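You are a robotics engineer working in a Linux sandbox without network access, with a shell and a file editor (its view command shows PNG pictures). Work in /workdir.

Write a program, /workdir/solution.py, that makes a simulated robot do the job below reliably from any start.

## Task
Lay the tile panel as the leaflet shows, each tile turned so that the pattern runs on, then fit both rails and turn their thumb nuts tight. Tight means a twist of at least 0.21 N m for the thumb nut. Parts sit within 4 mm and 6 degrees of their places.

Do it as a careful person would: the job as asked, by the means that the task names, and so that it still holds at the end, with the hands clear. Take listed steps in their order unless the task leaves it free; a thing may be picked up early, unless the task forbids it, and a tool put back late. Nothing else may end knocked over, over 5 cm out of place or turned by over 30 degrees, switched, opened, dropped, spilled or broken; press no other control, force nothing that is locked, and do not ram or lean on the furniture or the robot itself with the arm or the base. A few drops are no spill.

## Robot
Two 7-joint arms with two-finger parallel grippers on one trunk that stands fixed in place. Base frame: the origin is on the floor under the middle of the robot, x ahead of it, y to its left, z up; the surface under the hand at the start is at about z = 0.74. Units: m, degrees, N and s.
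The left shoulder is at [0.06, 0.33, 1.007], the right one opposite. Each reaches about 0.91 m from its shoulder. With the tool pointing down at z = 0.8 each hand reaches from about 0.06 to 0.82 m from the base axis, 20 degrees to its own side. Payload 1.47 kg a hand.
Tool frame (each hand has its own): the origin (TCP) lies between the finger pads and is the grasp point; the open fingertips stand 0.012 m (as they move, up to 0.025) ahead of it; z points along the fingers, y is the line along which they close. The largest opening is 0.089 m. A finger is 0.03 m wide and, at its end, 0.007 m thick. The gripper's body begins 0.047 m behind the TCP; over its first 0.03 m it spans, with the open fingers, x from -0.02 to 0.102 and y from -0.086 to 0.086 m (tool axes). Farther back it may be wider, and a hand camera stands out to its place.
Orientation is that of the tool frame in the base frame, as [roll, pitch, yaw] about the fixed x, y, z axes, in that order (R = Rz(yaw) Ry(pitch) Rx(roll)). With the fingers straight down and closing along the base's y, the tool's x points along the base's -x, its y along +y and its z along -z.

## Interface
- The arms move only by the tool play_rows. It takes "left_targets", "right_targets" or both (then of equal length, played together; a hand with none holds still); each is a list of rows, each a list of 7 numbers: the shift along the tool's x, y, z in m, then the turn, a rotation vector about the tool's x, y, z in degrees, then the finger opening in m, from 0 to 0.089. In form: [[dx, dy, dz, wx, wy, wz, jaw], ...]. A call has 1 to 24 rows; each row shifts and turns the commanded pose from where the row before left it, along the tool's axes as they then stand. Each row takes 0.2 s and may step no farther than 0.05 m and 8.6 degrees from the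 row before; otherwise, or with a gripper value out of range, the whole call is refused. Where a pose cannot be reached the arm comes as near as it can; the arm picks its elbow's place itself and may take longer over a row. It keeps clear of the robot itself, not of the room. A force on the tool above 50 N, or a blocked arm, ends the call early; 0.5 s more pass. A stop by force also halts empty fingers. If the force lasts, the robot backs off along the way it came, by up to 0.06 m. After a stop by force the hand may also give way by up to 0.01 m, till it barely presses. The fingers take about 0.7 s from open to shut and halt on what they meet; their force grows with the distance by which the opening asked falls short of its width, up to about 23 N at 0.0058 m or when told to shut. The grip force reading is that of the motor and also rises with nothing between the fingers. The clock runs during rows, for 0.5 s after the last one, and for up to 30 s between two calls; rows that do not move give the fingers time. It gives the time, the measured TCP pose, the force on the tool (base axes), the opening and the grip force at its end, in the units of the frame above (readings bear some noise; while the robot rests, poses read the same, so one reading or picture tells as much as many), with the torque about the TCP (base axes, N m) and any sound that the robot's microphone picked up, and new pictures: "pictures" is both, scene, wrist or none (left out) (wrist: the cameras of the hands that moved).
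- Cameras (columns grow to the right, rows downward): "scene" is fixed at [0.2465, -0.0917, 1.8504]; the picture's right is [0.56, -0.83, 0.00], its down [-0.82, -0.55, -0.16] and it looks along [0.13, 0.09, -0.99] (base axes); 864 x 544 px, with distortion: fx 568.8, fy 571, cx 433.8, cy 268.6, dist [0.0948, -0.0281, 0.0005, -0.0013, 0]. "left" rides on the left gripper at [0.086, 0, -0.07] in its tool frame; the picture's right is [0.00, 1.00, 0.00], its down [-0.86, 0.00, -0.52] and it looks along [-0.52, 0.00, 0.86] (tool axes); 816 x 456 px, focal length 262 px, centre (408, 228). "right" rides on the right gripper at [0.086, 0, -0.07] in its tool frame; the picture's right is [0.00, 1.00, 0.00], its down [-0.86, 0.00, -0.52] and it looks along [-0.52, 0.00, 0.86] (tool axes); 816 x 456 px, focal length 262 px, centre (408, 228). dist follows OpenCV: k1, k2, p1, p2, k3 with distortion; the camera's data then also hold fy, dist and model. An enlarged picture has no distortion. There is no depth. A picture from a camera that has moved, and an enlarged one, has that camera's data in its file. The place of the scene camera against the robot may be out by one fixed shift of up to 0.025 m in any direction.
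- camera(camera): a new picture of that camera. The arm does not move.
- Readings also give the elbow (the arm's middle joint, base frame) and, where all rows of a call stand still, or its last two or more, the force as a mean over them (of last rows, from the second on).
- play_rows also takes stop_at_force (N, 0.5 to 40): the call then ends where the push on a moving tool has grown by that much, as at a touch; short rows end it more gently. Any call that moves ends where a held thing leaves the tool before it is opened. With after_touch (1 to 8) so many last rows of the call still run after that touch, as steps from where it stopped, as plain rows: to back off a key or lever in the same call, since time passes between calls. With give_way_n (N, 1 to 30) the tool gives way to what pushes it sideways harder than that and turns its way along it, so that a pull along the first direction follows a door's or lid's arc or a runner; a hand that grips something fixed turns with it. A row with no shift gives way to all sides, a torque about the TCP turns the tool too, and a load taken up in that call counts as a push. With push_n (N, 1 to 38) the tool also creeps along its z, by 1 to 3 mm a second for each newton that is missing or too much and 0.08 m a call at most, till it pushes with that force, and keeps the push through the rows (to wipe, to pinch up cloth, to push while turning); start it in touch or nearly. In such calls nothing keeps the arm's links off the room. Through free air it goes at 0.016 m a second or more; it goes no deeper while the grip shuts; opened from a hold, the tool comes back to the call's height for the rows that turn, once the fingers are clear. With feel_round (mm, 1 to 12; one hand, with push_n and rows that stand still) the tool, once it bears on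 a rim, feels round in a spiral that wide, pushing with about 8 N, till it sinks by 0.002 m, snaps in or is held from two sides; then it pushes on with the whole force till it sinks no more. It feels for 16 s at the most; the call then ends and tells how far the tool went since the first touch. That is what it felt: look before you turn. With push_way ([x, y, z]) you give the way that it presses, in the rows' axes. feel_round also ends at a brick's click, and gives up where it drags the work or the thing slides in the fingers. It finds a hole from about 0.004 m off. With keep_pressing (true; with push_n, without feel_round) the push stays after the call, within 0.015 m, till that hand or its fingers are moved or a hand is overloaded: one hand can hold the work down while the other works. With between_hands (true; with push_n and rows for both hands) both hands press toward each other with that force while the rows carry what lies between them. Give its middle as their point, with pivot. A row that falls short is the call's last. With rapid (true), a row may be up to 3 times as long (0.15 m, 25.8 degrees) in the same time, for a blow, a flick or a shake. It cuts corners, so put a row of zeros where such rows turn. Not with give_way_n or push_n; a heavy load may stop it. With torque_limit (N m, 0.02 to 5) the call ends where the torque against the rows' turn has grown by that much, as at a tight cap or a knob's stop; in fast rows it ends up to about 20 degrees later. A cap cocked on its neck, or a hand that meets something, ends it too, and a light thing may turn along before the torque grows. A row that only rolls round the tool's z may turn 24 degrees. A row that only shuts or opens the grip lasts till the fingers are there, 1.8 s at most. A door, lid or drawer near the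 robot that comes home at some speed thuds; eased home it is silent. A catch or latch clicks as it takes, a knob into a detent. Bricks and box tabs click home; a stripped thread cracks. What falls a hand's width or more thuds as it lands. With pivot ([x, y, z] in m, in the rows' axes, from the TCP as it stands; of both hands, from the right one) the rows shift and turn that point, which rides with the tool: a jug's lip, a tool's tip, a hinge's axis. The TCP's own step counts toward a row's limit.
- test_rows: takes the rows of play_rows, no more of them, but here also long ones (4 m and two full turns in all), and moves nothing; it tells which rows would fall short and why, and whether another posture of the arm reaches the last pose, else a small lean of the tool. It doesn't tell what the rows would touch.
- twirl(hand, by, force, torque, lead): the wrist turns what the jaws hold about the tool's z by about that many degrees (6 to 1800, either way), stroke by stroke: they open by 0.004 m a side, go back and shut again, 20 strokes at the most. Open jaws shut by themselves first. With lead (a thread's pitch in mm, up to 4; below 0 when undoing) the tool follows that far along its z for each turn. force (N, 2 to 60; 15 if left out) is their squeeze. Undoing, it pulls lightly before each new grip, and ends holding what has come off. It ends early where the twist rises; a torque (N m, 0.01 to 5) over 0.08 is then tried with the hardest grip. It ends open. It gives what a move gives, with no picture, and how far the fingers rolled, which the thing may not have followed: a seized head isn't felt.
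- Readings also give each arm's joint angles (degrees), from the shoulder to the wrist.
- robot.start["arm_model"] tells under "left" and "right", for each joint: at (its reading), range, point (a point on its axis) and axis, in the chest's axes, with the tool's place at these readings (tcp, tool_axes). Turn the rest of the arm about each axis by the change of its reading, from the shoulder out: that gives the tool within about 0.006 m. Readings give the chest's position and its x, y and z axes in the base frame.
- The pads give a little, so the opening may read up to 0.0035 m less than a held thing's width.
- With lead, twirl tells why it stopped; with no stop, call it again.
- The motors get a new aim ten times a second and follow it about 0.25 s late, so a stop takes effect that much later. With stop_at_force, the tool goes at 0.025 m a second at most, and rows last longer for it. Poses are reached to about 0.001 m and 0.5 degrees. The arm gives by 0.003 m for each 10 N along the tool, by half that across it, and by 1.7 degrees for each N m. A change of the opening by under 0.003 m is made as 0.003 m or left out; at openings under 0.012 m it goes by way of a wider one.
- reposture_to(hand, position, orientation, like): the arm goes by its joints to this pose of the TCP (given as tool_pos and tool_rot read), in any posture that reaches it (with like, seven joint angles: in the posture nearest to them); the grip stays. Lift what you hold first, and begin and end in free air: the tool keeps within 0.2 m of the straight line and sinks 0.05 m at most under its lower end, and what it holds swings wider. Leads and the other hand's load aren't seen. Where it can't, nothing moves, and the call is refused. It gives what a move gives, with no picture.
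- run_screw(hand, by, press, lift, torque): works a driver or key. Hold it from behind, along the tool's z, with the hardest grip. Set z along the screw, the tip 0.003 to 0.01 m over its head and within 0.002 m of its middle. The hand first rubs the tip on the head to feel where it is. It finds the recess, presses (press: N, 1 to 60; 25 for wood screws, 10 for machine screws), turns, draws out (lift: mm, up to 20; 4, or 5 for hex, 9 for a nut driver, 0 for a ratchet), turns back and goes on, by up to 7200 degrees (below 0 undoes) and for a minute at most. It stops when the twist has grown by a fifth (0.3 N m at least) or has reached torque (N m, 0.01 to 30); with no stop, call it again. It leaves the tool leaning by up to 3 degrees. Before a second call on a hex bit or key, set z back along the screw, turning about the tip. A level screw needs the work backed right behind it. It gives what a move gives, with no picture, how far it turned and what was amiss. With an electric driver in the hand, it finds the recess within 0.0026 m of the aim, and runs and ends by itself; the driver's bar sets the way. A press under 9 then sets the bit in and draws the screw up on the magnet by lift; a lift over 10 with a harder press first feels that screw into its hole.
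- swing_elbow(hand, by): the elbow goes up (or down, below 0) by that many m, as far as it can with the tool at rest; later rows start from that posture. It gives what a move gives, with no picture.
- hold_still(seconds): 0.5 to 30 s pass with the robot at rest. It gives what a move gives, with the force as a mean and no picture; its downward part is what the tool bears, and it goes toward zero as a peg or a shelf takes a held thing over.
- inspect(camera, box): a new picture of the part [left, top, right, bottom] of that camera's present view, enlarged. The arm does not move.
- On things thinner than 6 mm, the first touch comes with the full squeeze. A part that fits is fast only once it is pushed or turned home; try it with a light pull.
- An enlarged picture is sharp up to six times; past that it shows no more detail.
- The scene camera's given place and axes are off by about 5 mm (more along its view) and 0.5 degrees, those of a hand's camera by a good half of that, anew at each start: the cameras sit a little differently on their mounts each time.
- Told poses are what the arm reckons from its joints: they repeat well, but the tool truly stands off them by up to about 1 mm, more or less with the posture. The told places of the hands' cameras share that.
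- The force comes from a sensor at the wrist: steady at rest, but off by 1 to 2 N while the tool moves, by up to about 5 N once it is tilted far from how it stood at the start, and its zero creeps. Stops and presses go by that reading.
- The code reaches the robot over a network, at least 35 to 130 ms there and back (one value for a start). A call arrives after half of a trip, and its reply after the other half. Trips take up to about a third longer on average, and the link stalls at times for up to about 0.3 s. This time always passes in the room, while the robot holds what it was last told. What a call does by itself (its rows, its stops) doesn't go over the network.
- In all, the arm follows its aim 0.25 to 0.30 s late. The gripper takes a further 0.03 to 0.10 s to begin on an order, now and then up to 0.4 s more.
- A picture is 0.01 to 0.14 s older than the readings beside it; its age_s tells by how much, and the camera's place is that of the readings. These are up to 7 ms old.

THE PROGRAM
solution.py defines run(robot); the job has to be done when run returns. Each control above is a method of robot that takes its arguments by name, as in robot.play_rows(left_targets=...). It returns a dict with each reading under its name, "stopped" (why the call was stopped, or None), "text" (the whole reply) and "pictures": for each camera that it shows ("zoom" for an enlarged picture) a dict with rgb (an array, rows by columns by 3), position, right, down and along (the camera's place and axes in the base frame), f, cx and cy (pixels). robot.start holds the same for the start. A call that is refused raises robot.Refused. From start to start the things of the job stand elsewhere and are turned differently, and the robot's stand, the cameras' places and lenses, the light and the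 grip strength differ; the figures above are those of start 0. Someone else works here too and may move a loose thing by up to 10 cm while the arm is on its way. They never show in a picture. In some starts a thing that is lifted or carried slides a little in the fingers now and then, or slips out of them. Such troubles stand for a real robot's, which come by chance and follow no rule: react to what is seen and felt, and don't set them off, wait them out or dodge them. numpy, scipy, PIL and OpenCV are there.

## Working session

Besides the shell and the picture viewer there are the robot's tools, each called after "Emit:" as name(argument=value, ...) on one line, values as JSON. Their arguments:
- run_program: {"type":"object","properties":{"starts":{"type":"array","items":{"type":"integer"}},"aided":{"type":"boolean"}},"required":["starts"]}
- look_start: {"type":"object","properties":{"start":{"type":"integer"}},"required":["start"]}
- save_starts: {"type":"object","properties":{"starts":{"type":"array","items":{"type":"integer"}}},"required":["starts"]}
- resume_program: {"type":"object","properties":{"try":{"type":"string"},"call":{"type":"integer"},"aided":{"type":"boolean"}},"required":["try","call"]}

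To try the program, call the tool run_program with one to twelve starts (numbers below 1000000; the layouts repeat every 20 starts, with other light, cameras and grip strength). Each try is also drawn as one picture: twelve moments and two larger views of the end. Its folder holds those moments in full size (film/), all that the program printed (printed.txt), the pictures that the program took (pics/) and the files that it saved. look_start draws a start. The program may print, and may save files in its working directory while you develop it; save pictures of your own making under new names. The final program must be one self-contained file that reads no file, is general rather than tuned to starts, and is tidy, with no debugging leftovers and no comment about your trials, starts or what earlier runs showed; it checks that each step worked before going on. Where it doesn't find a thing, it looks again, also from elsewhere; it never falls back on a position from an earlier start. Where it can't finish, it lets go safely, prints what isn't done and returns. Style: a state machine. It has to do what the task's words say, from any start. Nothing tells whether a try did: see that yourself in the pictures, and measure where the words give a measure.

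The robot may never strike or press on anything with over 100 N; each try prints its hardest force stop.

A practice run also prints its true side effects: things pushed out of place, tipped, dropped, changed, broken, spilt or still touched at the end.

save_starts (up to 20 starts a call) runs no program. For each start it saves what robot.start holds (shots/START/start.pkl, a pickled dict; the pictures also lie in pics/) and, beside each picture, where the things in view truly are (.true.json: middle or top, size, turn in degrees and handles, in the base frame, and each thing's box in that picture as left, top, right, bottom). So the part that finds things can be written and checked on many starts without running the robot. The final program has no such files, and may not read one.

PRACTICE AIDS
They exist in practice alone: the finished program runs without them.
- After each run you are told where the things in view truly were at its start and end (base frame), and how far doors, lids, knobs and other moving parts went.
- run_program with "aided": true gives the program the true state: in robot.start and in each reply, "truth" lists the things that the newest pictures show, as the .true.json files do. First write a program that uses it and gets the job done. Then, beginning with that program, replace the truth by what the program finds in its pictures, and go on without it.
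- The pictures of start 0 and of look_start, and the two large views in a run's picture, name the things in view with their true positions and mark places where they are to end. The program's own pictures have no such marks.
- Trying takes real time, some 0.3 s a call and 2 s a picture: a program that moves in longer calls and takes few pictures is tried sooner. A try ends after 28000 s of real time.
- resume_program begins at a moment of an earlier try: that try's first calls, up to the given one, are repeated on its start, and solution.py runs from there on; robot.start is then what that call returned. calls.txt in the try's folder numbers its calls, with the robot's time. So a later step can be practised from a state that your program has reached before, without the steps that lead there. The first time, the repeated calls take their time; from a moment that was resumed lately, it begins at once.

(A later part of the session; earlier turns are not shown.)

```bash
cd /workdir && wc -l src/*.py && cat src/p1_geom.py src/p2_fit.py
```

```text
  118 src/dev.py
  113 src/p1_geom.py
  252 src/p2_fit.py
  109 src/p3_tile.py
   51 src/p4_frame.py
  199 src/p5_parts.py
  187 src/p6_arm.py
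  115 src/p7_room.py
  195 src/p8_plan.py
  438 src/p9_job.py
 1777 total
"""Lays the tile panel row by row, fits both rails and turns both thumb nuts tight.

Lengths are in metres and angles in degrees unless a name says otherwise.  A pose is a
4 x 4 matrix.  The panel's frame has its origin on the plate, in the middle of the tile
field, x toward the far fixed rail and y toward the left one.  Every loose part has its
origin in the middle of its top face, with z out of that face.
"""
import copy
import itertools
from dataclasses import dataclass

import cv2
import numpy as np
from scipy.spatial.transform import Rotation

MM = 0.001
TABLE_Z = 0.74
BOARD_H, PLATE_H = 12 * MM, 12 * MM
BOARD_HALF = (0.165, 0.42)
FIELD = 101.5 * MM                    # half the width of the tile field
BAR_W, BAR_H = 22 * MM, 10 * MM       # the fixed rails and the corner block
PLATE = FIELD + BAR_W
POST_LINE, PIN_AT = 112.7 * MM, 85 * MM
STUD_H, PIN_H = 22 * MM, 13 * MM
TILE, TILE_H = 50 * MM, 16 * MM
RAIL_L, RAIL_W, RAIL_H, RAIL_BORE = 202 * MM, 21 * MM, 10 * MM, 3.5 * MM
NUT_R, NUT_DISC, NUT_H, NUT_BOSS, NUT_BORE = 14 * MM, 11 * MM, 19 * MM, 8 * MM, 3.2 * MM
NUT_FLATS = 27 * MM
NUT_TORQUE, NUT_LEAD_MM = 0.21, 1.0
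LEAFLET_HALF = (0.21, 0.21)           # half its width, and its height; it leans by 45 degrees
JAW_OPEN = 0.089
FINGER = 13.3 * MM                    # a finger's thickness behind its thin end
COLOURS = ("red", "blue", "orange")


# ---------------------------------------------------------------- geometry

def rotv(v):
    return cv2.Rodrigues(np.asarray(v, float).reshape(3, 1))[0]


def logr(R):
    return Rotation.from_matrix(R).as_rotvec()


def rz(deg):
    return rotv([0, 0, np.radians(deg)])


def ry(deg):
    return rotv([0, np.radians(deg), 0])


def pose(p=(0, 0, 0), R=None):
    T = np.eye(4)
    T[:3, 3] = p
    if R is not None:
        T[:3, :3] = R
    return T


def inv(T):
    return pose(-T[:3, :3].T @ T[:3, 3], T[:3, :3].T)


def apply(T, P):
    return np.asarray(P, float) @ T[:3, :3].T + T[:3, 3]


def shifted(T, d):
    return pose(T[:3, 3] + d, T[:3, :3])


def nudged(T, x):
    """T moved by x[:3] and turned by x[3:6] (radians), both along its own axes."""
    return T @ pose(x[:3], rotv(x[3:6]))


def yaw_of(T):
    return np.degrees(np.arctan2(T[1, 0] - T[0, 1], T[0, 0] + T[1, 1]))


def tilt_of(T):
    return np.degrees(np.arccos(np.clip(T[2, 2], -1, 1)))


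def turn_between(A, B):
    return np.degrees(np.linalg.norm(logr(A[:3, :3].T @ B[:3, :3])))


def apart(A, B):
    return np.linalg.norm(A[:2, 3] - B[:2, 3])


def unit(v):
    return v / np.maximum(np.linalg.norm(v, axis=-1, keepdims=True), 1e-12)


def wrap(deg, period=360):
    return (deg + period / 2) % period - period / 2


def grid(*axes):
    return np.stack(np.meshgrid(*axes, indexing="ij"), -1).reshape(-1, len(axes))


UP = np.array([0.0, 0.0, 1.0])
FLIP = np.diag([1.0, -1.0, -1.0])     # a tool that points down, its camera toward +x


def hand_axes(heading, lean=0.0):
    """A downward tool with its camera toward heading; lean raises the camera's side."""
    return rz(heading) @ ry(-lean) @ FLIP


# ---------------------------------------------------------------- pictures and edge fitting

CAMERA_MOUNT = pose([0.086, 0, -0.07], ry(-31.14) @ rz(90))
LEVEL = dict(lift=0.05 * MM, lean=0.05)     # a fit that keeps a pose's height and tilt


class Picture:
    """A hand camera's picture with the pose of the tool that took it."""

    def __init__(self, shot, tool, mount, jaw, gain=1.0):
        self.f, self.centre = shot["f"], np.array([shot["cx"], shot["cy"]])
        rgb = np.asarray(shot["rgb"])
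        self.rgb = cv2.GaussianBlur(rgb.astype(np.float32), (0, 0), 0.7) * gain
        self.size = np.array(rgb.shape[1::-1])
        self.tool, self.mount, self.jaw = tool, mount, jaw
        self.blurs = {}

    def blurred(self, sigma):
        if sigma not in self.blurs:
            self.blurs[sigma] = cv2.GaussianBlur(self.rgb, (0, 0), sigma)
        return self.blurs[sigma]

    @property
    def camera(self):
        return self.tool @ self.mount

    def project(self, P, camera=None):
        C = apply(inv(self.camera if camera is None else camera), P)
        return self.f * C[..., :2] / np.maximum(C[..., 2:], 1e-3) + self.centre - 0.5

    def on_plane(self, uv, z):
        ray = np.append((np.asarray(uv) + 0.5 - self.centre) / self.f, 1)
        ray, eye = self.camera[:3, :3] @ ray, self.camera[:3, 3]
        return eye + ray * (z - eye[2]) / ray[2]

    def shows(self, P, margin=3):
        """Which points lie in the picture and are not behind a finger."""
        uv = self.project(P)
        inside = np.all((uv > margin) & (uv < self.size - 1 - margin), -1)
        eye = self.mount[:3, 3]
        ray = apply(inv(self.tool), P) - eye
        for x in (0.016, 0.0, -0.016):
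            share = (x - eye[0]) / np.minimum(ray[..., 0], -1e-9)
            hit = eye + ray * share[..., None]
            back = tip_reach(self.jaw) + 1.5 * MM - hit[..., 2]
            out = np.abs(hit[..., 1]) - self.jaw / 2
            wide = np.where(back < 0.018, 0.009, 0.016 + 0.6 * np.maximum(back - 0.035, 0))
            inner = np.where(back < 0.045, -1.5 * MM, -0.03)
            inside &= ~((share < 1) & (back > 0) & (out > inner) & (out < wide))
        return inside

    def sample(self, uv, image=None):
        image = self.rgb if image is None else image
        flat = np.float32(uv).reshape(-1, uv.shape[-2], 2)
        out = cv2.remap(image, flat, None, cv2.INTER_LINEAR, borderMode=cv2.BORDER_REPLICATE)
        return out.reshape(uv.shape[:-1] + image.shape[2:])

    def scale_at(self, p):
        """Pixels for one metre at the point p."""
        return self.f / np.linalg.norm(self.camera[:3, 3] - p)


def tip_reach(jaw):
    """How far the fingertips stand ahead of the TCP at an opening."""
    return np.interp(jaw, [0, 0.015, 0.027, 0.05, 0.06, 0.07, 0.08, 0.089],
                     [0.0249, 0.0255, 0.0253, 0.0231, 0.0213, 0.0189, 0.0158, 0.0124])


def edge(a, b, tone, step):
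    """Rows of (point, direction, tone) along a to b; the tone is stronger on the left."""
    a, b = (np.append(p, 0.0)[:3] for p in (a, b))
    n = max(1, int(np.linalg.norm(b - a) / step))
    t = (np.arange(n) + 1) / (n + 1)
    return np.hstack([a + t[:, None] * (b - a), np.tile(np.r_[unit(b - a), tone], (n, 1))])


def chain(points, tone, step):
    return np.vstack([edge(a, b, tone, step) for a, b in zip(points, points[1:])])


def arc(centre, radius, tone, n, first=0, last=360):
    """Like edge, anticlockwise round a centre; the tone is stronger inside."""
    a = np.radians(first + (last - first) * (np.arange(n) + 0.5) / n)
    out = np.c_[np.cos(a), np.sin(a), 0 * a]
    return np.hstack([np.append(centre, 0.0)[:3] + radius * out, np.cross(UP, out),
                      np.tile(tone, (n, 1))])


def find_edges(pic, T, edges, reach):
    """Searches across each model edge for its step in the picture.

    Returns the model points, the picture's normals, the pixels found and their weights.
    """
    P = apply(T, edges[:, :3])
    scale = pic.scale_at(T[:3, 3])
    keep = pic.shows(P)
    edges, P = edges[keep], P[keep]
    edges[edges[:, 6:9].sum(1) < 0, 3:9] *= -1
    if len(P) == 0:
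        return np.zeros((0, 3)), np.zeros((0, 2)), np.zeros((0, 2)), np.zeros(0)
    uv = pic.project(P)
    along = unit(pic.project(P + 1e-4 * edges[:, 3:6] @ T[:3, :3].T) - uv)
    left = np.c_[along[:, 1], -along[:, 0]]
    span = max(reach * scale, 2.0)
    step = max(0.5, span / 24)
    s = np.arange(-np.ceil(span / step) - 3, np.ceil(span / step) + 4) * step
    line = uv[:, None] + s[None, :, None] * left[:, None]
    side = max(1.0, 0.4 * MM * scale) * along[:, None]
    colours = sum(pic.sample(line + k * side) for k in (-1, 0, 1)) / 3
    tone = np.einsum("nsc,nc->ns", colours, edges[:, 6:9])
    rise = tone[:, 4:] + tone[:, 3:-1] - tone[:, 1:-3] - tone[:, :-4]
    s = s[2:-2]
    k = 1 + np.argmax((rise * (1 - 0.4 * (s / s[-1]) ** 2))[:, 1:-1], 1)
    lo, peak, hi = (rise[np.arange(len(k)), k + j] for j in (-1, 0, 1))
    fine = np.clip(0.5 * (lo - hi) / np.minimum(lo - 2 * peak + hi, -1e-6), -1, 1)
    weight = np.clip(peak / max(0.6 * np.percentile(peak, 75), 6.0), 0, 1) ** 2
    return edges[:, :3], left, uv + (s[k] + fine * step)[:, None] * left, weight


def least_squares(residuals, x, slack, weight, width):
    """Robust Gauss-Newton; slack is how far each unknown is expected to stray from zero."""
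    for _ in range(3):
        r = residuals(x)
        J = np.stack([(residuals(x + 1e-6 * e) - r) / 1e-6 for e in np.eye(len(x))], 1)
        w = weight / (1 + (r / width) ** 2) ** 2 / width ** 2
        H = J.T @ (J * w[:, None]) + np.diag(1 / slack ** 2)
        x = x - np.linalg.solve(H, J.T @ (w * r) + x / slack ** 2)
    return x


def fit_pose(pics, model, T, reaches, shift=0.01, lift=0.01, lean=20.0, turn=20.0, mount=None):
    """Moves the pose T until the edges of model(eye) lie on the steps in the pictures.

    The bright side of every edge may bloom by one common width, which is fitted as well.
    With mount (slack in metres and degrees), the camera's seat on the hand is fitted too.
    Returns the pose, the share of the model's edges that agree, and the camera's seat.
    """
    slack = [shift, shift, lift, *np.radians([*np.broadcast_to(lean, 2), turn]), 0.3]
    if mount:
        slack += [mount[0]] * 3 + [np.radians(mount[1])] * 3
    x = np.zeros(len(slack))
    seat = pics[0].mount.copy()

    def seat_at(x):
        return nudged(seat, x[7:]) if mount else seat

    def residuals(x):
        at, mounted = nudged(T, x), seat_at(x)
        return np.concatenate([
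            np.sum(n * (pic.project(apply(at, P), pic.tool @ (mounted if mount else pic.mount))
                        - uv), 1) + x[6] for pic, (P, n, uv, _) in zip(pics, found)])

    for reach in reaches:
        at = nudged(T, x)
        if mount:
            for pic in pics:
                pic.mount = seat_at(x)
        found = [find_edges(pic, at, model(apply(inv(at), pic.camera[:3, 3])), reach)
                 for pic in pics]
        weight = np.concatenate([f[3] for f in found])
        if len(weight) < 12:
            return T, 0.0, seat
        scale = np.concatenate([np.full(len(f[3]), pic.scale_at(at[:3, 3]))
                                for pic, f in zip(pics, found)])
        x = least_squares(residuals, x, np.array(slack), weight,
                          np.maximum(0.45 * reach * scale, 0.7))
    near = np.abs(residuals(x)) < np.maximum(0.45 * reaches[-1] * scale, 0.7)
    return nudged(T, x), float(np.mean(near & (weight > 0.1))), seat_at(x)


class Look:
    """Points on a thing and their colours; a shaded look ignores soft shadows across it."""

    def __init__(self, points, colours, blur, shaded=False):
        self.points, self.blur = points, blur
        x, y = points[:, :2].T / np.abs(points).max()
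        trends = [np.tile(channel, len(x)) for channel in np.eye(3)]
        if shaded:
            trends += [np.repeat(t, 3) for t in (x, y, x * x, x * y, y * y)]
        self.trends = np.linalg.qr(np.array(trends).T)[0]
        self.wanted = self.pattern(np.reshape(colours, (1, -1)))[0]

    def pattern(self, colours):
        tones = np.log(colours + 20.0)
        return unit(tones - tones @ self.trends @ self.trends.T)

    def match(self, pic, poses):
        """The correlation with the picture, for each of a stack of poses."""
        sigma = max(0.5, self.blur * pic.scale_at(poses[:, :3, 3].mean(0)))
        image, out = pic.blurred(round(2 * sigma) / 2), []
        for part in np.array_split(poses, 1 + len(poses) // 2000):
            P = self.points @ part[:, :3, :3].transpose(0, 2, 1) + part[:, None, :3, 3]
            seen = pic.sample(pic.project(P), image)
            out.append(self.pattern(seen.reshape(len(part), -1)) @ self.wanted)
        return np.concatenate(out)


def variants(T, shifts, turns):
    """T under every one of the shifts and rotation vectors (degrees), along its own axes."""
    out = np.tile(np.eye(4), (len(shifts), len(turns), 1, 1))
    out[:, :, :3, 3] = np.asarray(shifts)[:, None]
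    out[:, :, :3, :3] = Rotation.from_rotvec(turns, degrees=True).as_matrix()
    return T @ out.reshape(-1, 4, 4)


def climb(pic, look, T, shift, turn, free=(1, 1, 0, 0, 0, 1)):
    """Pattern search along the free axes for the pose near T that matches a look best."""
    steps = np.diag(free)[np.flatnonzero(free)] * np.repeat([shift, np.radians(turn)], 3)
    steps = np.vstack([np.zeros(6), steps, -steps])
    for size in (1, 0.5):
        for _ in range(12):
            tries = np.array([nudged(T, size * step) for step in steps])
            scores = look.match(pic, tries)
            T = tries[np.argmax(scores)]
            if np.argmax(scores) == 0:
                break
    return T, scores.max()


def search(pic, look, mask, z, step, turns, least):
    """Yields poses on the plane z, near the mask's pixels, that resemble a look: best first."""
    points = grid(*[np.arange(-0.4, 0.4, step)] * 2, [0]) + [*pic.camera[:2, 3], z]
    points = points[pic.shows(points)]
    if len(points):
        points = points[pic.sample(pic.project(points)[:, None], np.uint8(mask))[:, 0] > 0]
    if len(points) == 0:
        return
    tries = variants(pose(), points[::1 + len(points) // 2500], grid([0], [0], turns))
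    scores = look.match(pic, tries)
    for _ in range(24):
        if scores.max() < least:
            return
        T = tries[np.argmax(scores)]
        scores[np.linalg.norm(tries[:, :3, 3] - T[:3, 3], axis=1) < 0.02] = 0
        yield T


def support(frame, p):
    """The height of the plate, the board or the table, whichever lies under the point p."""
    local = np.abs(apply(inv(frame), p)[:2])
    return frame[2, 3] - PLATE_H * (local.max() > PLATE) - BOARD_H * np.any(local > BOARD_HALF)


def resting(pic, T, frame, height):
    """T moved along the line of sight till a part of that height lies flat on its support."""
    for z in frame[2, 3] - np.array([0, PLATE_H, PLATE_H + BOARD_H]):
        p = pic.on_plane(pic.project(T[:3, 3]), z + height)
        if abs(support(frame, p) - z) < MM:
            return pose(p, rz(yaw_of(T)))
    return None
```

```bash
cd /workdir && cat src/p3_tile.py src/p4_frame.py src/p5_parts.py
```

```text
# ---------------------------------------------------------------- tiles
# A tile's +x side (blue) or +x+y corner (red, orange) belongs toward the panel's rim.

STRIPE = (11.35 * MM, 19.1 * MM)
DOT_AT, DOT_R = -8.65 * MM, 9.65 * MM
WEDGES = ((1.95 * MM, 24.95 * MM), (-14.2 * MM, 9.9 * MM))     # apex x, half of the base
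SUN_R, HALO_R, VALLEY_R, RAY_R = 18.8 * MM, 23.9 * MM, 34.2 * MM, 51.2 * MM
PAINT = {"red": (185, 72, 58), "blue": (92, 168, 208), "orange": (228, 142, 52),
         "white": (240, 230, 208), "dark": (80, 78, 76), "wood": (240, 196, 122),
         "plate": (168, 153, 128), "board": (132, 96, 72)}


def star():
    a = np.radians(np.arange(0, 91, 15))
    r = np.where(np.arange(7) % 2, RAY_R, VALLEY_R)
    return np.c_[r * np.cos(a), r * np.sin(a)] - TILE / 2


def tile_edges(colour):
    def tone(inner, outer):
        return unit(np.subtract(PAINT[inner], PAINT[outer]).astype(float))

    h, step = TILE / 2, 2.2 * MM
    white, paint = tone("white", colour), tone(colour, "white")
    if colour == "red":
        parts = [chain([(s, -h), (s, s), (-h, s)], t, step)
                 for s, t in zip(STRIPE, (paint, white))]
        parts.append(arc((DOT_AT, DOT_AT), DOT_R, white, 32))
    elif colour == "blue":
        parts = [edge((s, -h), (s, h), t, step) for s, t in zip(STRIPE, (paint, white))]
        parts += [chain([(-h, -base), (apex, 0), (-h, base)], t, step)
                  for (apex, base), t in zip(WEDGES, (white, tone("dark", "white")))]
    else:
        parts = [chain(star(), paint, step), arc((-h, -h), HALO_R, white, 16, 4, 86),
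                 arc((-h, -h), SUN_R, tone("dark", "white"), 14, 4, 86)]
    edges = np.vstack(parts)
    return edges[np.abs(edges[:, :2]).max(1) < h - 1.5 * MM]


def tile_look(colour, n):
    """An n x n grid of points on a tile's top face and the colours round them."""
    fine = 8 * n
    x, y = grid(*[(np.arange(fine) + 0.5 - fine / 2) * (TILE - 3 * MM) / fine] * 2).T
    face = np.tile(np.float32(PAINT[colour]), (len(x), 1))
    if colour == "red":
        rim = np.maximum(x, y)
        face[(rim > STRIPE[0]) & (rim < STRIPE[1])] = PAINT["white"]
        face[np.hypot(x - DOT_AT, y - DOT_AT) < DOT_R] = PAINT["white"]
    elif colour == "blue":
        face[(x > STRIPE[0]) & (x < STRIPE[1])] = PAINT["white"]
        for (apex, base), paint in zip(WEDGES, ("white", "dark")):
            face[np.abs(y) < (apex - x) * base / (apex + TILE / 2)] = PAINT[paint]
    else:
        r = np.hypot(x + TILE / 2, y + TILE / 2)
        a = np.degrees(np.arctan2(y + TILE / 2, x + TILE / 2))
        rim = 1 / np.interp(a, np.arange(0, 91, 15), 1 / np.hypot(*(star() + TILE / 2).T))
        face[(r > rim) | (r < HALO_R)] = PAINT["white"]
        face[r < SUN_R] = PAINT["dark"]
    points = np.c_[x, y, 0 * x].reshape(n, 8, n, 8, 3).mean((1, 3)).reshape(-1, 3)
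    return Look(points, face.reshape(n, 8, n, 8, 3).mean((1, 3)), 0.3 * TILE / n, shaded=True)


TILE_EDGES = {c: tile_edges(c) for c in COLOURS}
TILE_LOOKS = {c: tile_look(c, 14) for c in COLOURS}
TILE_GLANCES = {c: tile_look(c, 8) for c in COLOURS}


def fit_tile(pic, colour, T, level=False):
    """Refines a tile's pose, which keeps its height and tilt if level; None if it isn't there."""
    look = TILE_LOOKS[colour]
    T, match = climb(pic, look, T, 2 * MM, 6, (1, 1, 0, 0, 0, 1) if level else (1,) * 6)
    if match < 0.5:
        return None
    T, agree, _ = fit_pose([pic], lambda eye: TILE_EDGES[colour], T,
                           np.array([2.5, 1.5, 1, 0.7]) * MM,
                           **(LEVEL if level else dict(lift=0.02)))
    return T if agree > (0.88 if level else 0.75) and look.match(pic, T[None])[0] > 0.65 else None


def paint_masks(pic):
    r, g, b = np.moveaxis(pic.rgb + 4, -1, 0)
    return {"red": (r > 1.65 * g) & (b > 0.6 * g) & (r > 40),
            "blue": (b > 1.2 * r) & (g > 1.1 * r) & (b > 40),
            "orange": ((r > 1.4 * g) & (b < 0.6 * g) & (r > 50))
            | ((r > 240) & (r > 1.15 * g) & (b < 0.64 * g))}


def find_tiles(pic, frame):
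    """All tiles whose top face the picture shows, as (colour, pose)."""
    found, z = [], frame[2, 3] - PLATE_H + TILE_H
    window = int(0.04 * pic.f / (pic.camera[2, 3] - z))
    for colour, mask in paint_masks(pic).items():
        mask = cv2.blur(np.float32(mask), (window, window)) > 0.16
        for T in search(pic, TILE_GLANCES[colour], mask, z, 4 * MM, np.arange(0, 360, 15), 0.45):
            if any(np.linalg.norm(pic.project(T[:3, 3]) - pic.project(U[:3, 3])) < 0.5 * window
                   and c == colour for c, U in found):
                continue
            T = fit_tile(pic, colour, T)
            if T is None or abs(T[2, 3] - z) > 0.06 or tilt_of(T) > 60:
                continue
            level = resting(pic, T, frame, TILE_H)
            if level is not None and tilt_of(T) < 12:
                level = fit_tile(pic, colour, level, level=True)
                T = T if level is None else level
            if all(np.linalg.norm(T[:3, 3] - U[:3, 3]) > 0.014 for _, U in found):
                found.append((colour, T))
    return found


# ---------------------------------------------------------------- the frame

WOOD_TONE, PLATE_TONE = unit(np.array([1, 0.7, 0.1])), unit(np.array([0.4, 0.6, 0.6]))


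def frame_look():
    points = grid(*[np.array([-138, -112.5, -88, -55, -20, 20, 55, 88, 112.5, 138]) * MM] * 2, [0])
    far, near = points[:, :2].max(1), points[:, :2].min(1)
    colours = np.tile(np.float32(PAINT["plate"]), (len(points), 1))
    wood = (far > FIELD) | (far < -FIELD)
    colours[wood], points[wood, 2] = PAINT["wood"], BAR_H
    board = np.maximum(far, -near) > PLATE
    colours[board], points[board, 2] = PAINT["board"], 0
    keep = ~board | (np.abs(points[:, :2]).min(1) < 0.07)
    return Look(points[keep], colours[keep], 4 * MM)


def frame_edges():
    """The outer edges of the fixed bars, their inner edges and the plate's two open edges."""
    o, f, h, step = PLATE - 0.1 * MM, FIELD + 0.15 * MM, BAR_H, 4 * MM
    return (np.vstack([edge((o, -0.07, h), (o, 0.07, h), WOOD_TONE, step),
                       edge((0.07, o, h), (-0.07, o, h), WOOD_TONE, step)]),
            np.vstack([edge((f, 0.09, h), (f, -0.09, h), WOOD_TONE, 2 * step),
                       edge((-0.09, f, h), (0.09, f, h), WOOD_TONE, 2 * step)]),
            np.vstack([edge((-o, 0.07, 0), (-o, -0.07, 0), PLATE_TONE, step),
                       edge((-0.07, -o, 0), (0.07, -o, 0), PLATE_TONE, step)]))


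BAR_EDGES, FIELD_EDGES, PLATE_EDGES = frame_edges()
FRAME_EDGES = np.vstack([BAR_EDGES, FIELD_EDGES, PLATE_EDGES])
FRAME_LOOK = frame_look()


def find_frame(pic):
    z = TABLE_Z + BOARD_H + PLATE_H
    tries = variants(pose(), grid(np.arange(0.3, 0.7, 0.01), np.arange(-0.3, 0.3, 0.01), [z]),
                     grid([0], [0], np.arange(-40, 41, 8)))
    T = tries[np.argmax(FRAME_LOOK.match(pic, tries))]
    T, match = climb(pic, FRAME_LOOK, T, 4 * MM, 3)
    T, agree, _ = fit_pose([pic], lambda eye: FRAME_EDGES, T, np.array([8, 5, 3, 2, 1.5]) * MM,
                           lean=1.0)
    return pose(T[:3, 3], rz(yaw_of(T))) if match > 0.7 and agree > 0.6 else None


def white_balance(pic, frame):
    """Gains for red, green and blue that give the bare plate its usual hue."""
    points = apply(frame, grid(*[np.linspace(-0.08, 0.08, 9)] * 2, [0]))
    seen = np.median(pic.sample(pic.project(points[pic.shows(points)])), 0)
    return np.float32(np.array([1.12, 1, 0.86]) * seen[1] / seen)


# ---------------------------------------------------------------- rails and the leaflet

def rail_edges():
    x, y, step = RAIL_L / 2, RAIL_W / 2, 3 * MM
    return np.vstack([chain([(x, -y), (x, y), (-x, y), (-x, -y), (x, -y)], WOOD_TONE, step)]
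                     + [arc((k * PIN_AT, 0), RAIL_BORE, -WOOD_TONE, 20) for k in (-1, 0, 1)])


def rail_look():
    along = np.linspace(-0.095, 0.095, 14)
    wood = grid(along, [-6 * MM, 6 * MM], [0])
    beside = np.vstack([grid(along, [-0.018, 0.018], [0]),
                        grid([-0.108, 0.108], [-6 * MM, 0, 6 * MM], [0])])
    colours = [PAINT["wood"]] * len(wood) + [PAINT["board"]] * len(beside)
    return Look(np.vstack([wood, beside]), colours, 2.5 * MM)


RAIL_EDGES, RAIL_LOOK = rail_edges(), rail_look()


def fit_rail(pic, T, reaches=(6, 4, 2.5, 1.5, 1), least=0.65, **slack):
    """Refines a rail's pose; gives None unless its outline and its holes are seen."""
    T, agree, _ = fit_pose([pic], lambda eye: RAIL_EDGES, T, np.array(reaches) * MM, **slack)
    holes = apply(T, grid([-PIN_AT, 0, PIN_AT], [0], [0]))
    holes = holes[pic.shows(holes)]
    if agree < least or len(holes) < 2:
        return None
    rings = [pic.sample(pic.project(holes[:, None] + arc((0, 0), r, UP, 12)[:, :3] @ T[:3, :3].T))
             for r in (RAIL_BORE - MM, RAIL_BORE + 2.5 * MM)]
    inner, outer = (ring[..., :2].mean((1, 2)) for ring in rings)
    return T if np.all(inner < 0.88 * outer) else None


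def find_rails(pic, frame):
    """The rails that a picture shows."""
    r, g, b = np.moveaxis(pic.blurred(1.5) + 4, -1, 0)
    wood = (r > g) & (r < 1.42 * g) & (b > 0.52 * g) & (b < 0.74 * g) & (g > np.median(g))
    found, z = [], frame[2, 3] - PLATE_H + RAIL_H
    for T in search(pic, RAIL_LOOK, wood, z, 6 * MM, np.arange(0, 180, 5), 0.5):
        if any(np.all(np.abs(apply(inv(U), T[:3, 3]))[:2] < (0.15, 0.015)) for U in found):
            continue
        T = fit_rail(pic, climb(pic, RAIL_LOOK, T, 4 * MM, 2, (1, 1, 1, 0, 0, 1))[0],
                     lean=(0.5, 8.0))
        if T is None or abs(T[2, 3] - z) > 0.05:
            continue
        level = resting(pic, T, frame, RAIL_H)
        if level is not None and tilt_of(T) < 3.5 and abs(level[2, 3] - T[2, 3]) < 6 * MM:
            level = fit_rail(pic, level, (1.5, 1), **LEVEL)
            T = T if level is None else level
        found.append(T)
    return found


def leaflet_look():
    """Points on the leaning card, from the middle of its foot, and points just outside it."""
    w, h = LEAFLET_HALF
    card = np.vstack([grid([0.012], np.linspace(-w + 0.012, w - 0.012, 14)),
                      grid(np.linspace(0.02, h, 8), [-w + 0.008, w - 0.008])])
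    beside = np.vstack([grid([-0.012], np.linspace(-w, w, 14)),
                        grid(np.linspace(0.02, h, 8), [-w - 0.016, w + 0.016])])
    points = np.vstack([card, beside])
    colours = [PAINT["white"]] * len(card) + [PAINT["dark"]] * len(beside)
    return Look(np.c_[points, np.maximum(points[:, 0], 0)], colours, 6 * MM)


LEAFLET_LOOK = leaflet_look()


def find_leaflet(pic, frame):
    foot = frame[:3, 3] - (BOARD_H + PLATE_H) * UP
    tries = variants(pose(foot), grid(np.arange(0.15, 0.45, 0.012), np.arange(-0.36, 0.36, 0.012),
                                      [0]), grid([0], [0], np.arange(-48, 49, 4)))
    T = tries[np.argmax(LEAFLET_LOOK.match(pic, tries))]
    T, match = climb(pic, LEAFLET_LOOK, T, 6 * MM, 2)
    return T if match > 0.6 else None


# ---------------------------------------------------------------- thumb nuts

NUT_MIDDLE = np.array([0, 0, -0.4 * NUT_H])
NUT_BODIES = ((NUT_R - 0.2 * MM, 0.0, -NUT_DISC), (NUT_BOSS, -NUT_DISC, -NUT_H))


def brass_view(pic):
    """A copy of a picture whose channels are likeness to brass and brightness."""
    r, g, b = np.moveaxis(pic.rgb + 3, -1, 0)
    glare = np.clip((g - 190) / 50, 0, 1) * np.clip((1.22 - r / g) / 0.1, 0, 1)
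    brass = (np.clip((0.68 + 0.2 * glare - b / g) / 0.2, 0, 1)
             * np.clip((r / g - 0.85) / 0.12, 0, 1) * np.clip((1.75 - r / g) / 0.2, 0, 1))
    view = copy.copy(pic)
    view.rgb, view.blurs = np.dstack([100 * brass, 40 * np.log(g), 0 * g]), {}
    return view


def nut_edges(eye):
    """The nut's outline as seen from eye, and the mouth of its bore."""
    parts, bearing = [], np.degrees(np.arctan2(eye[1], eye[0]))
    for (radius, top, bottom), other in zip(NUT_BODIES, NUT_BODIES[::-1]):
        half = np.degrees(np.arccos(min(1, radius / max(np.hypot(*eye[:2]), 1e-6))))
        own = []
        for z, out in ((top, 1), (bottom, -1)):
            faces = (eye[2] - z) * out > 0
            first, last = (half, 360 - half) if faces else (-half, half)
            rim = arc((0, 0, z), radius, (1, 0, 0), int((last - first) * radius / 0.09) + 1,
                      bearing + first, bearing + last)
            rim[:, 3:6] *= np.sign(eye[2] - z)
            own.append(rim)
        for side in (-1, 1) if half > 0 else ():
            x, y = radius * rz(bearing + side * half)[:2, 0]
            own.append(edge(*[(x, y, bottom), (x, y, top)][::side], (1, 0, 0), 1.5 * MM))
        own = np.vstack(own)
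        sight = own[:, None, :3] + (np.arange(-30, 31)[:, None] * MM
                                    * unit(own[:, None, :3] - eye))
        parts.append(own[~np.any((np.hypot(sight[..., 0], sight[..., 1]) < other[0] + 0.5 * MM)
                                 & (sight[..., 2] < other[1]) & (sight[..., 2] > other[2]), 1)])
    for z, out in ((0, 1), (-NUT_H, -1)):
        if unit(eye - z * UP)[2] * out > 0.3:
            parts.append(arc((0, 0, z), NUT_BORE, (0, -out, 0), 20))
    return np.vstack(parts)


def nut_candidates(pic, z, others):
    """Places on the plane z of brass patches of a nut's size; others are known things' corners."""
    mask = np.uint8(brass_view(pic).rgb[..., 0] > 55)
    for corners in others:
        if pic.shows(corners).any():
            uv = np.clip(pic.project(corners), -5000, 5000)
            cv2.fillConvexPoly(mask, cv2.convexHull(np.int32(uv)), 0)
    for step in (cv2.MORPH_OPEN, cv2.MORPH_CLOSE):
        mask = cv2.morphologyEx(mask, step, np.ones((4, 4), np.uint8))
    for outline in cv2.findContours(mask, cv2.RETR_EXTERNAL, cv2.CHAIN_APPROX_SIMPLE)[0]:
        middle, sides, _ = cv2.minAreaRect(outline)
        p = pic.on_plane(middle, z)
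        corners = np.float32([pic.on_plane(uv, z)[:2] for uv in cv2.convexHull(outline)[:, 0]])
        whole = outline.min() > 1 and np.all(outline.max((0, 1)) < pic.size - 2)
        if (whole and 2.5e-4 < cv2.contourArea(corners) < 1.4e-3 and min(sides) > 0.5 * max(sides)
                and np.linalg.norm(p[:2] - pic.camera[:2, 3]) < 0.45):
            yield p


def nut_outline(view, near):
    """The brass patch nearest to a point, as a mask at a quarter of the picture's size."""
    small = cv2.resize(view.rgb[..., 0], None, fx=0.25, fy=0.25, interpolation=cv2.INTER_AREA)
    contours, _ = cv2.findContours(cv2.morphologyEx(np.uint8(small > 50), cv2.MORPH_OPEN,
                                                    np.ones((3, 3), np.uint8)),
                                   cv2.RETR_EXTERNAL, cv2.CHAIN_APPROX_NONE)
    disc = np.pi * (NUT_R * view.scale_at(near) / 4) ** 2
    contours = [c for c in contours if 0.35 * disc < cv2.contourArea(c) < 1.8 * disc]
    if not contours:
        return None
    best = min(contours, key=lambda c: np.linalg.norm(4 * c.mean((0, 1)) - view.project(near)))
    return cv2.drawContours(np.zeros(small.shape, np.uint8), [best], 0, 1, -1)


def nut_overlap(views, masks, T):
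    """How well a nut at T covers the brass patches, from 0 to 1."""
    shares = []
    for view, mask in zip(views, masks):
        drawn = np.zeros_like(mask)
        for rims in NUT_RIMS:
            uv = np.int32(16 * (view.project(apply(T, rims)) - 1.5) / 4)
            cv2.fillConvexPoly(drawn, cv2.convexHull(uv), 1, shift=4)
        shares.append(cv2.countNonZero(drawn & mask) / max(1, cv2.countNonZero(drawn | mask)))
    return np.mean(shares)


NUT_RIMS = [np.vstack([arc((0, 0, z), radius, UP, 16)[:, :3] for z in ends])
            for radius, *ends in NUT_BODIES]


def fit_nut(views, T, reaches=(3, 2, 1.5, 1.4), **slack):
    T, agree, _ = fit_pose(views, nut_edges, T, np.array(reaches) * MM, turn=0.01, **slack)
    return T, agree


def find_nut(pics, near):
    """The pose of the nut near a point, however it lies, from views of different sides."""
    views = [brass_view(pic) for pic in pics]
    masks = [nut_outline(view, near) for view in views]
    if any(mask is None for mask in masks):
        return None
    across, sums = np.zeros((3, 3)), np.zeros(3)
    for view, mask in zip(views, masks):
        eye = view.camera[:3, 3]
        ray = unit(view.on_plane(4 * np.argwhere(mask).mean(0)[::-1] + 1.5, 0) - eye)
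        across += np.eye(3) - np.outer(ray, ray)
        sums += eye - ray * (ray @ eye)
    middle = np.linalg.solve(across, sums)
    results = []
    for tilt in (0, 30, 55, 90, 125, 180):
        tries = [pose(middle, rz(bearing) @ ry(tilt)) @ pose(-NUT_MIDDLE)
                 for bearing in np.arange(0, 360 if tilt % 180 else 1, 15)]
        T = max(tries, key=lambda T: nut_overlap(views, masks, T))
        T, agree = fit_nut(views, T, lean=15.0)
        results.append((agree + 2 * nut_overlap(views, masks, T), agree, T))
    score, agree, T = max(results, key=lambda result: result[0])
    return T if agree > 0.6 and score > 2.3 else None
```

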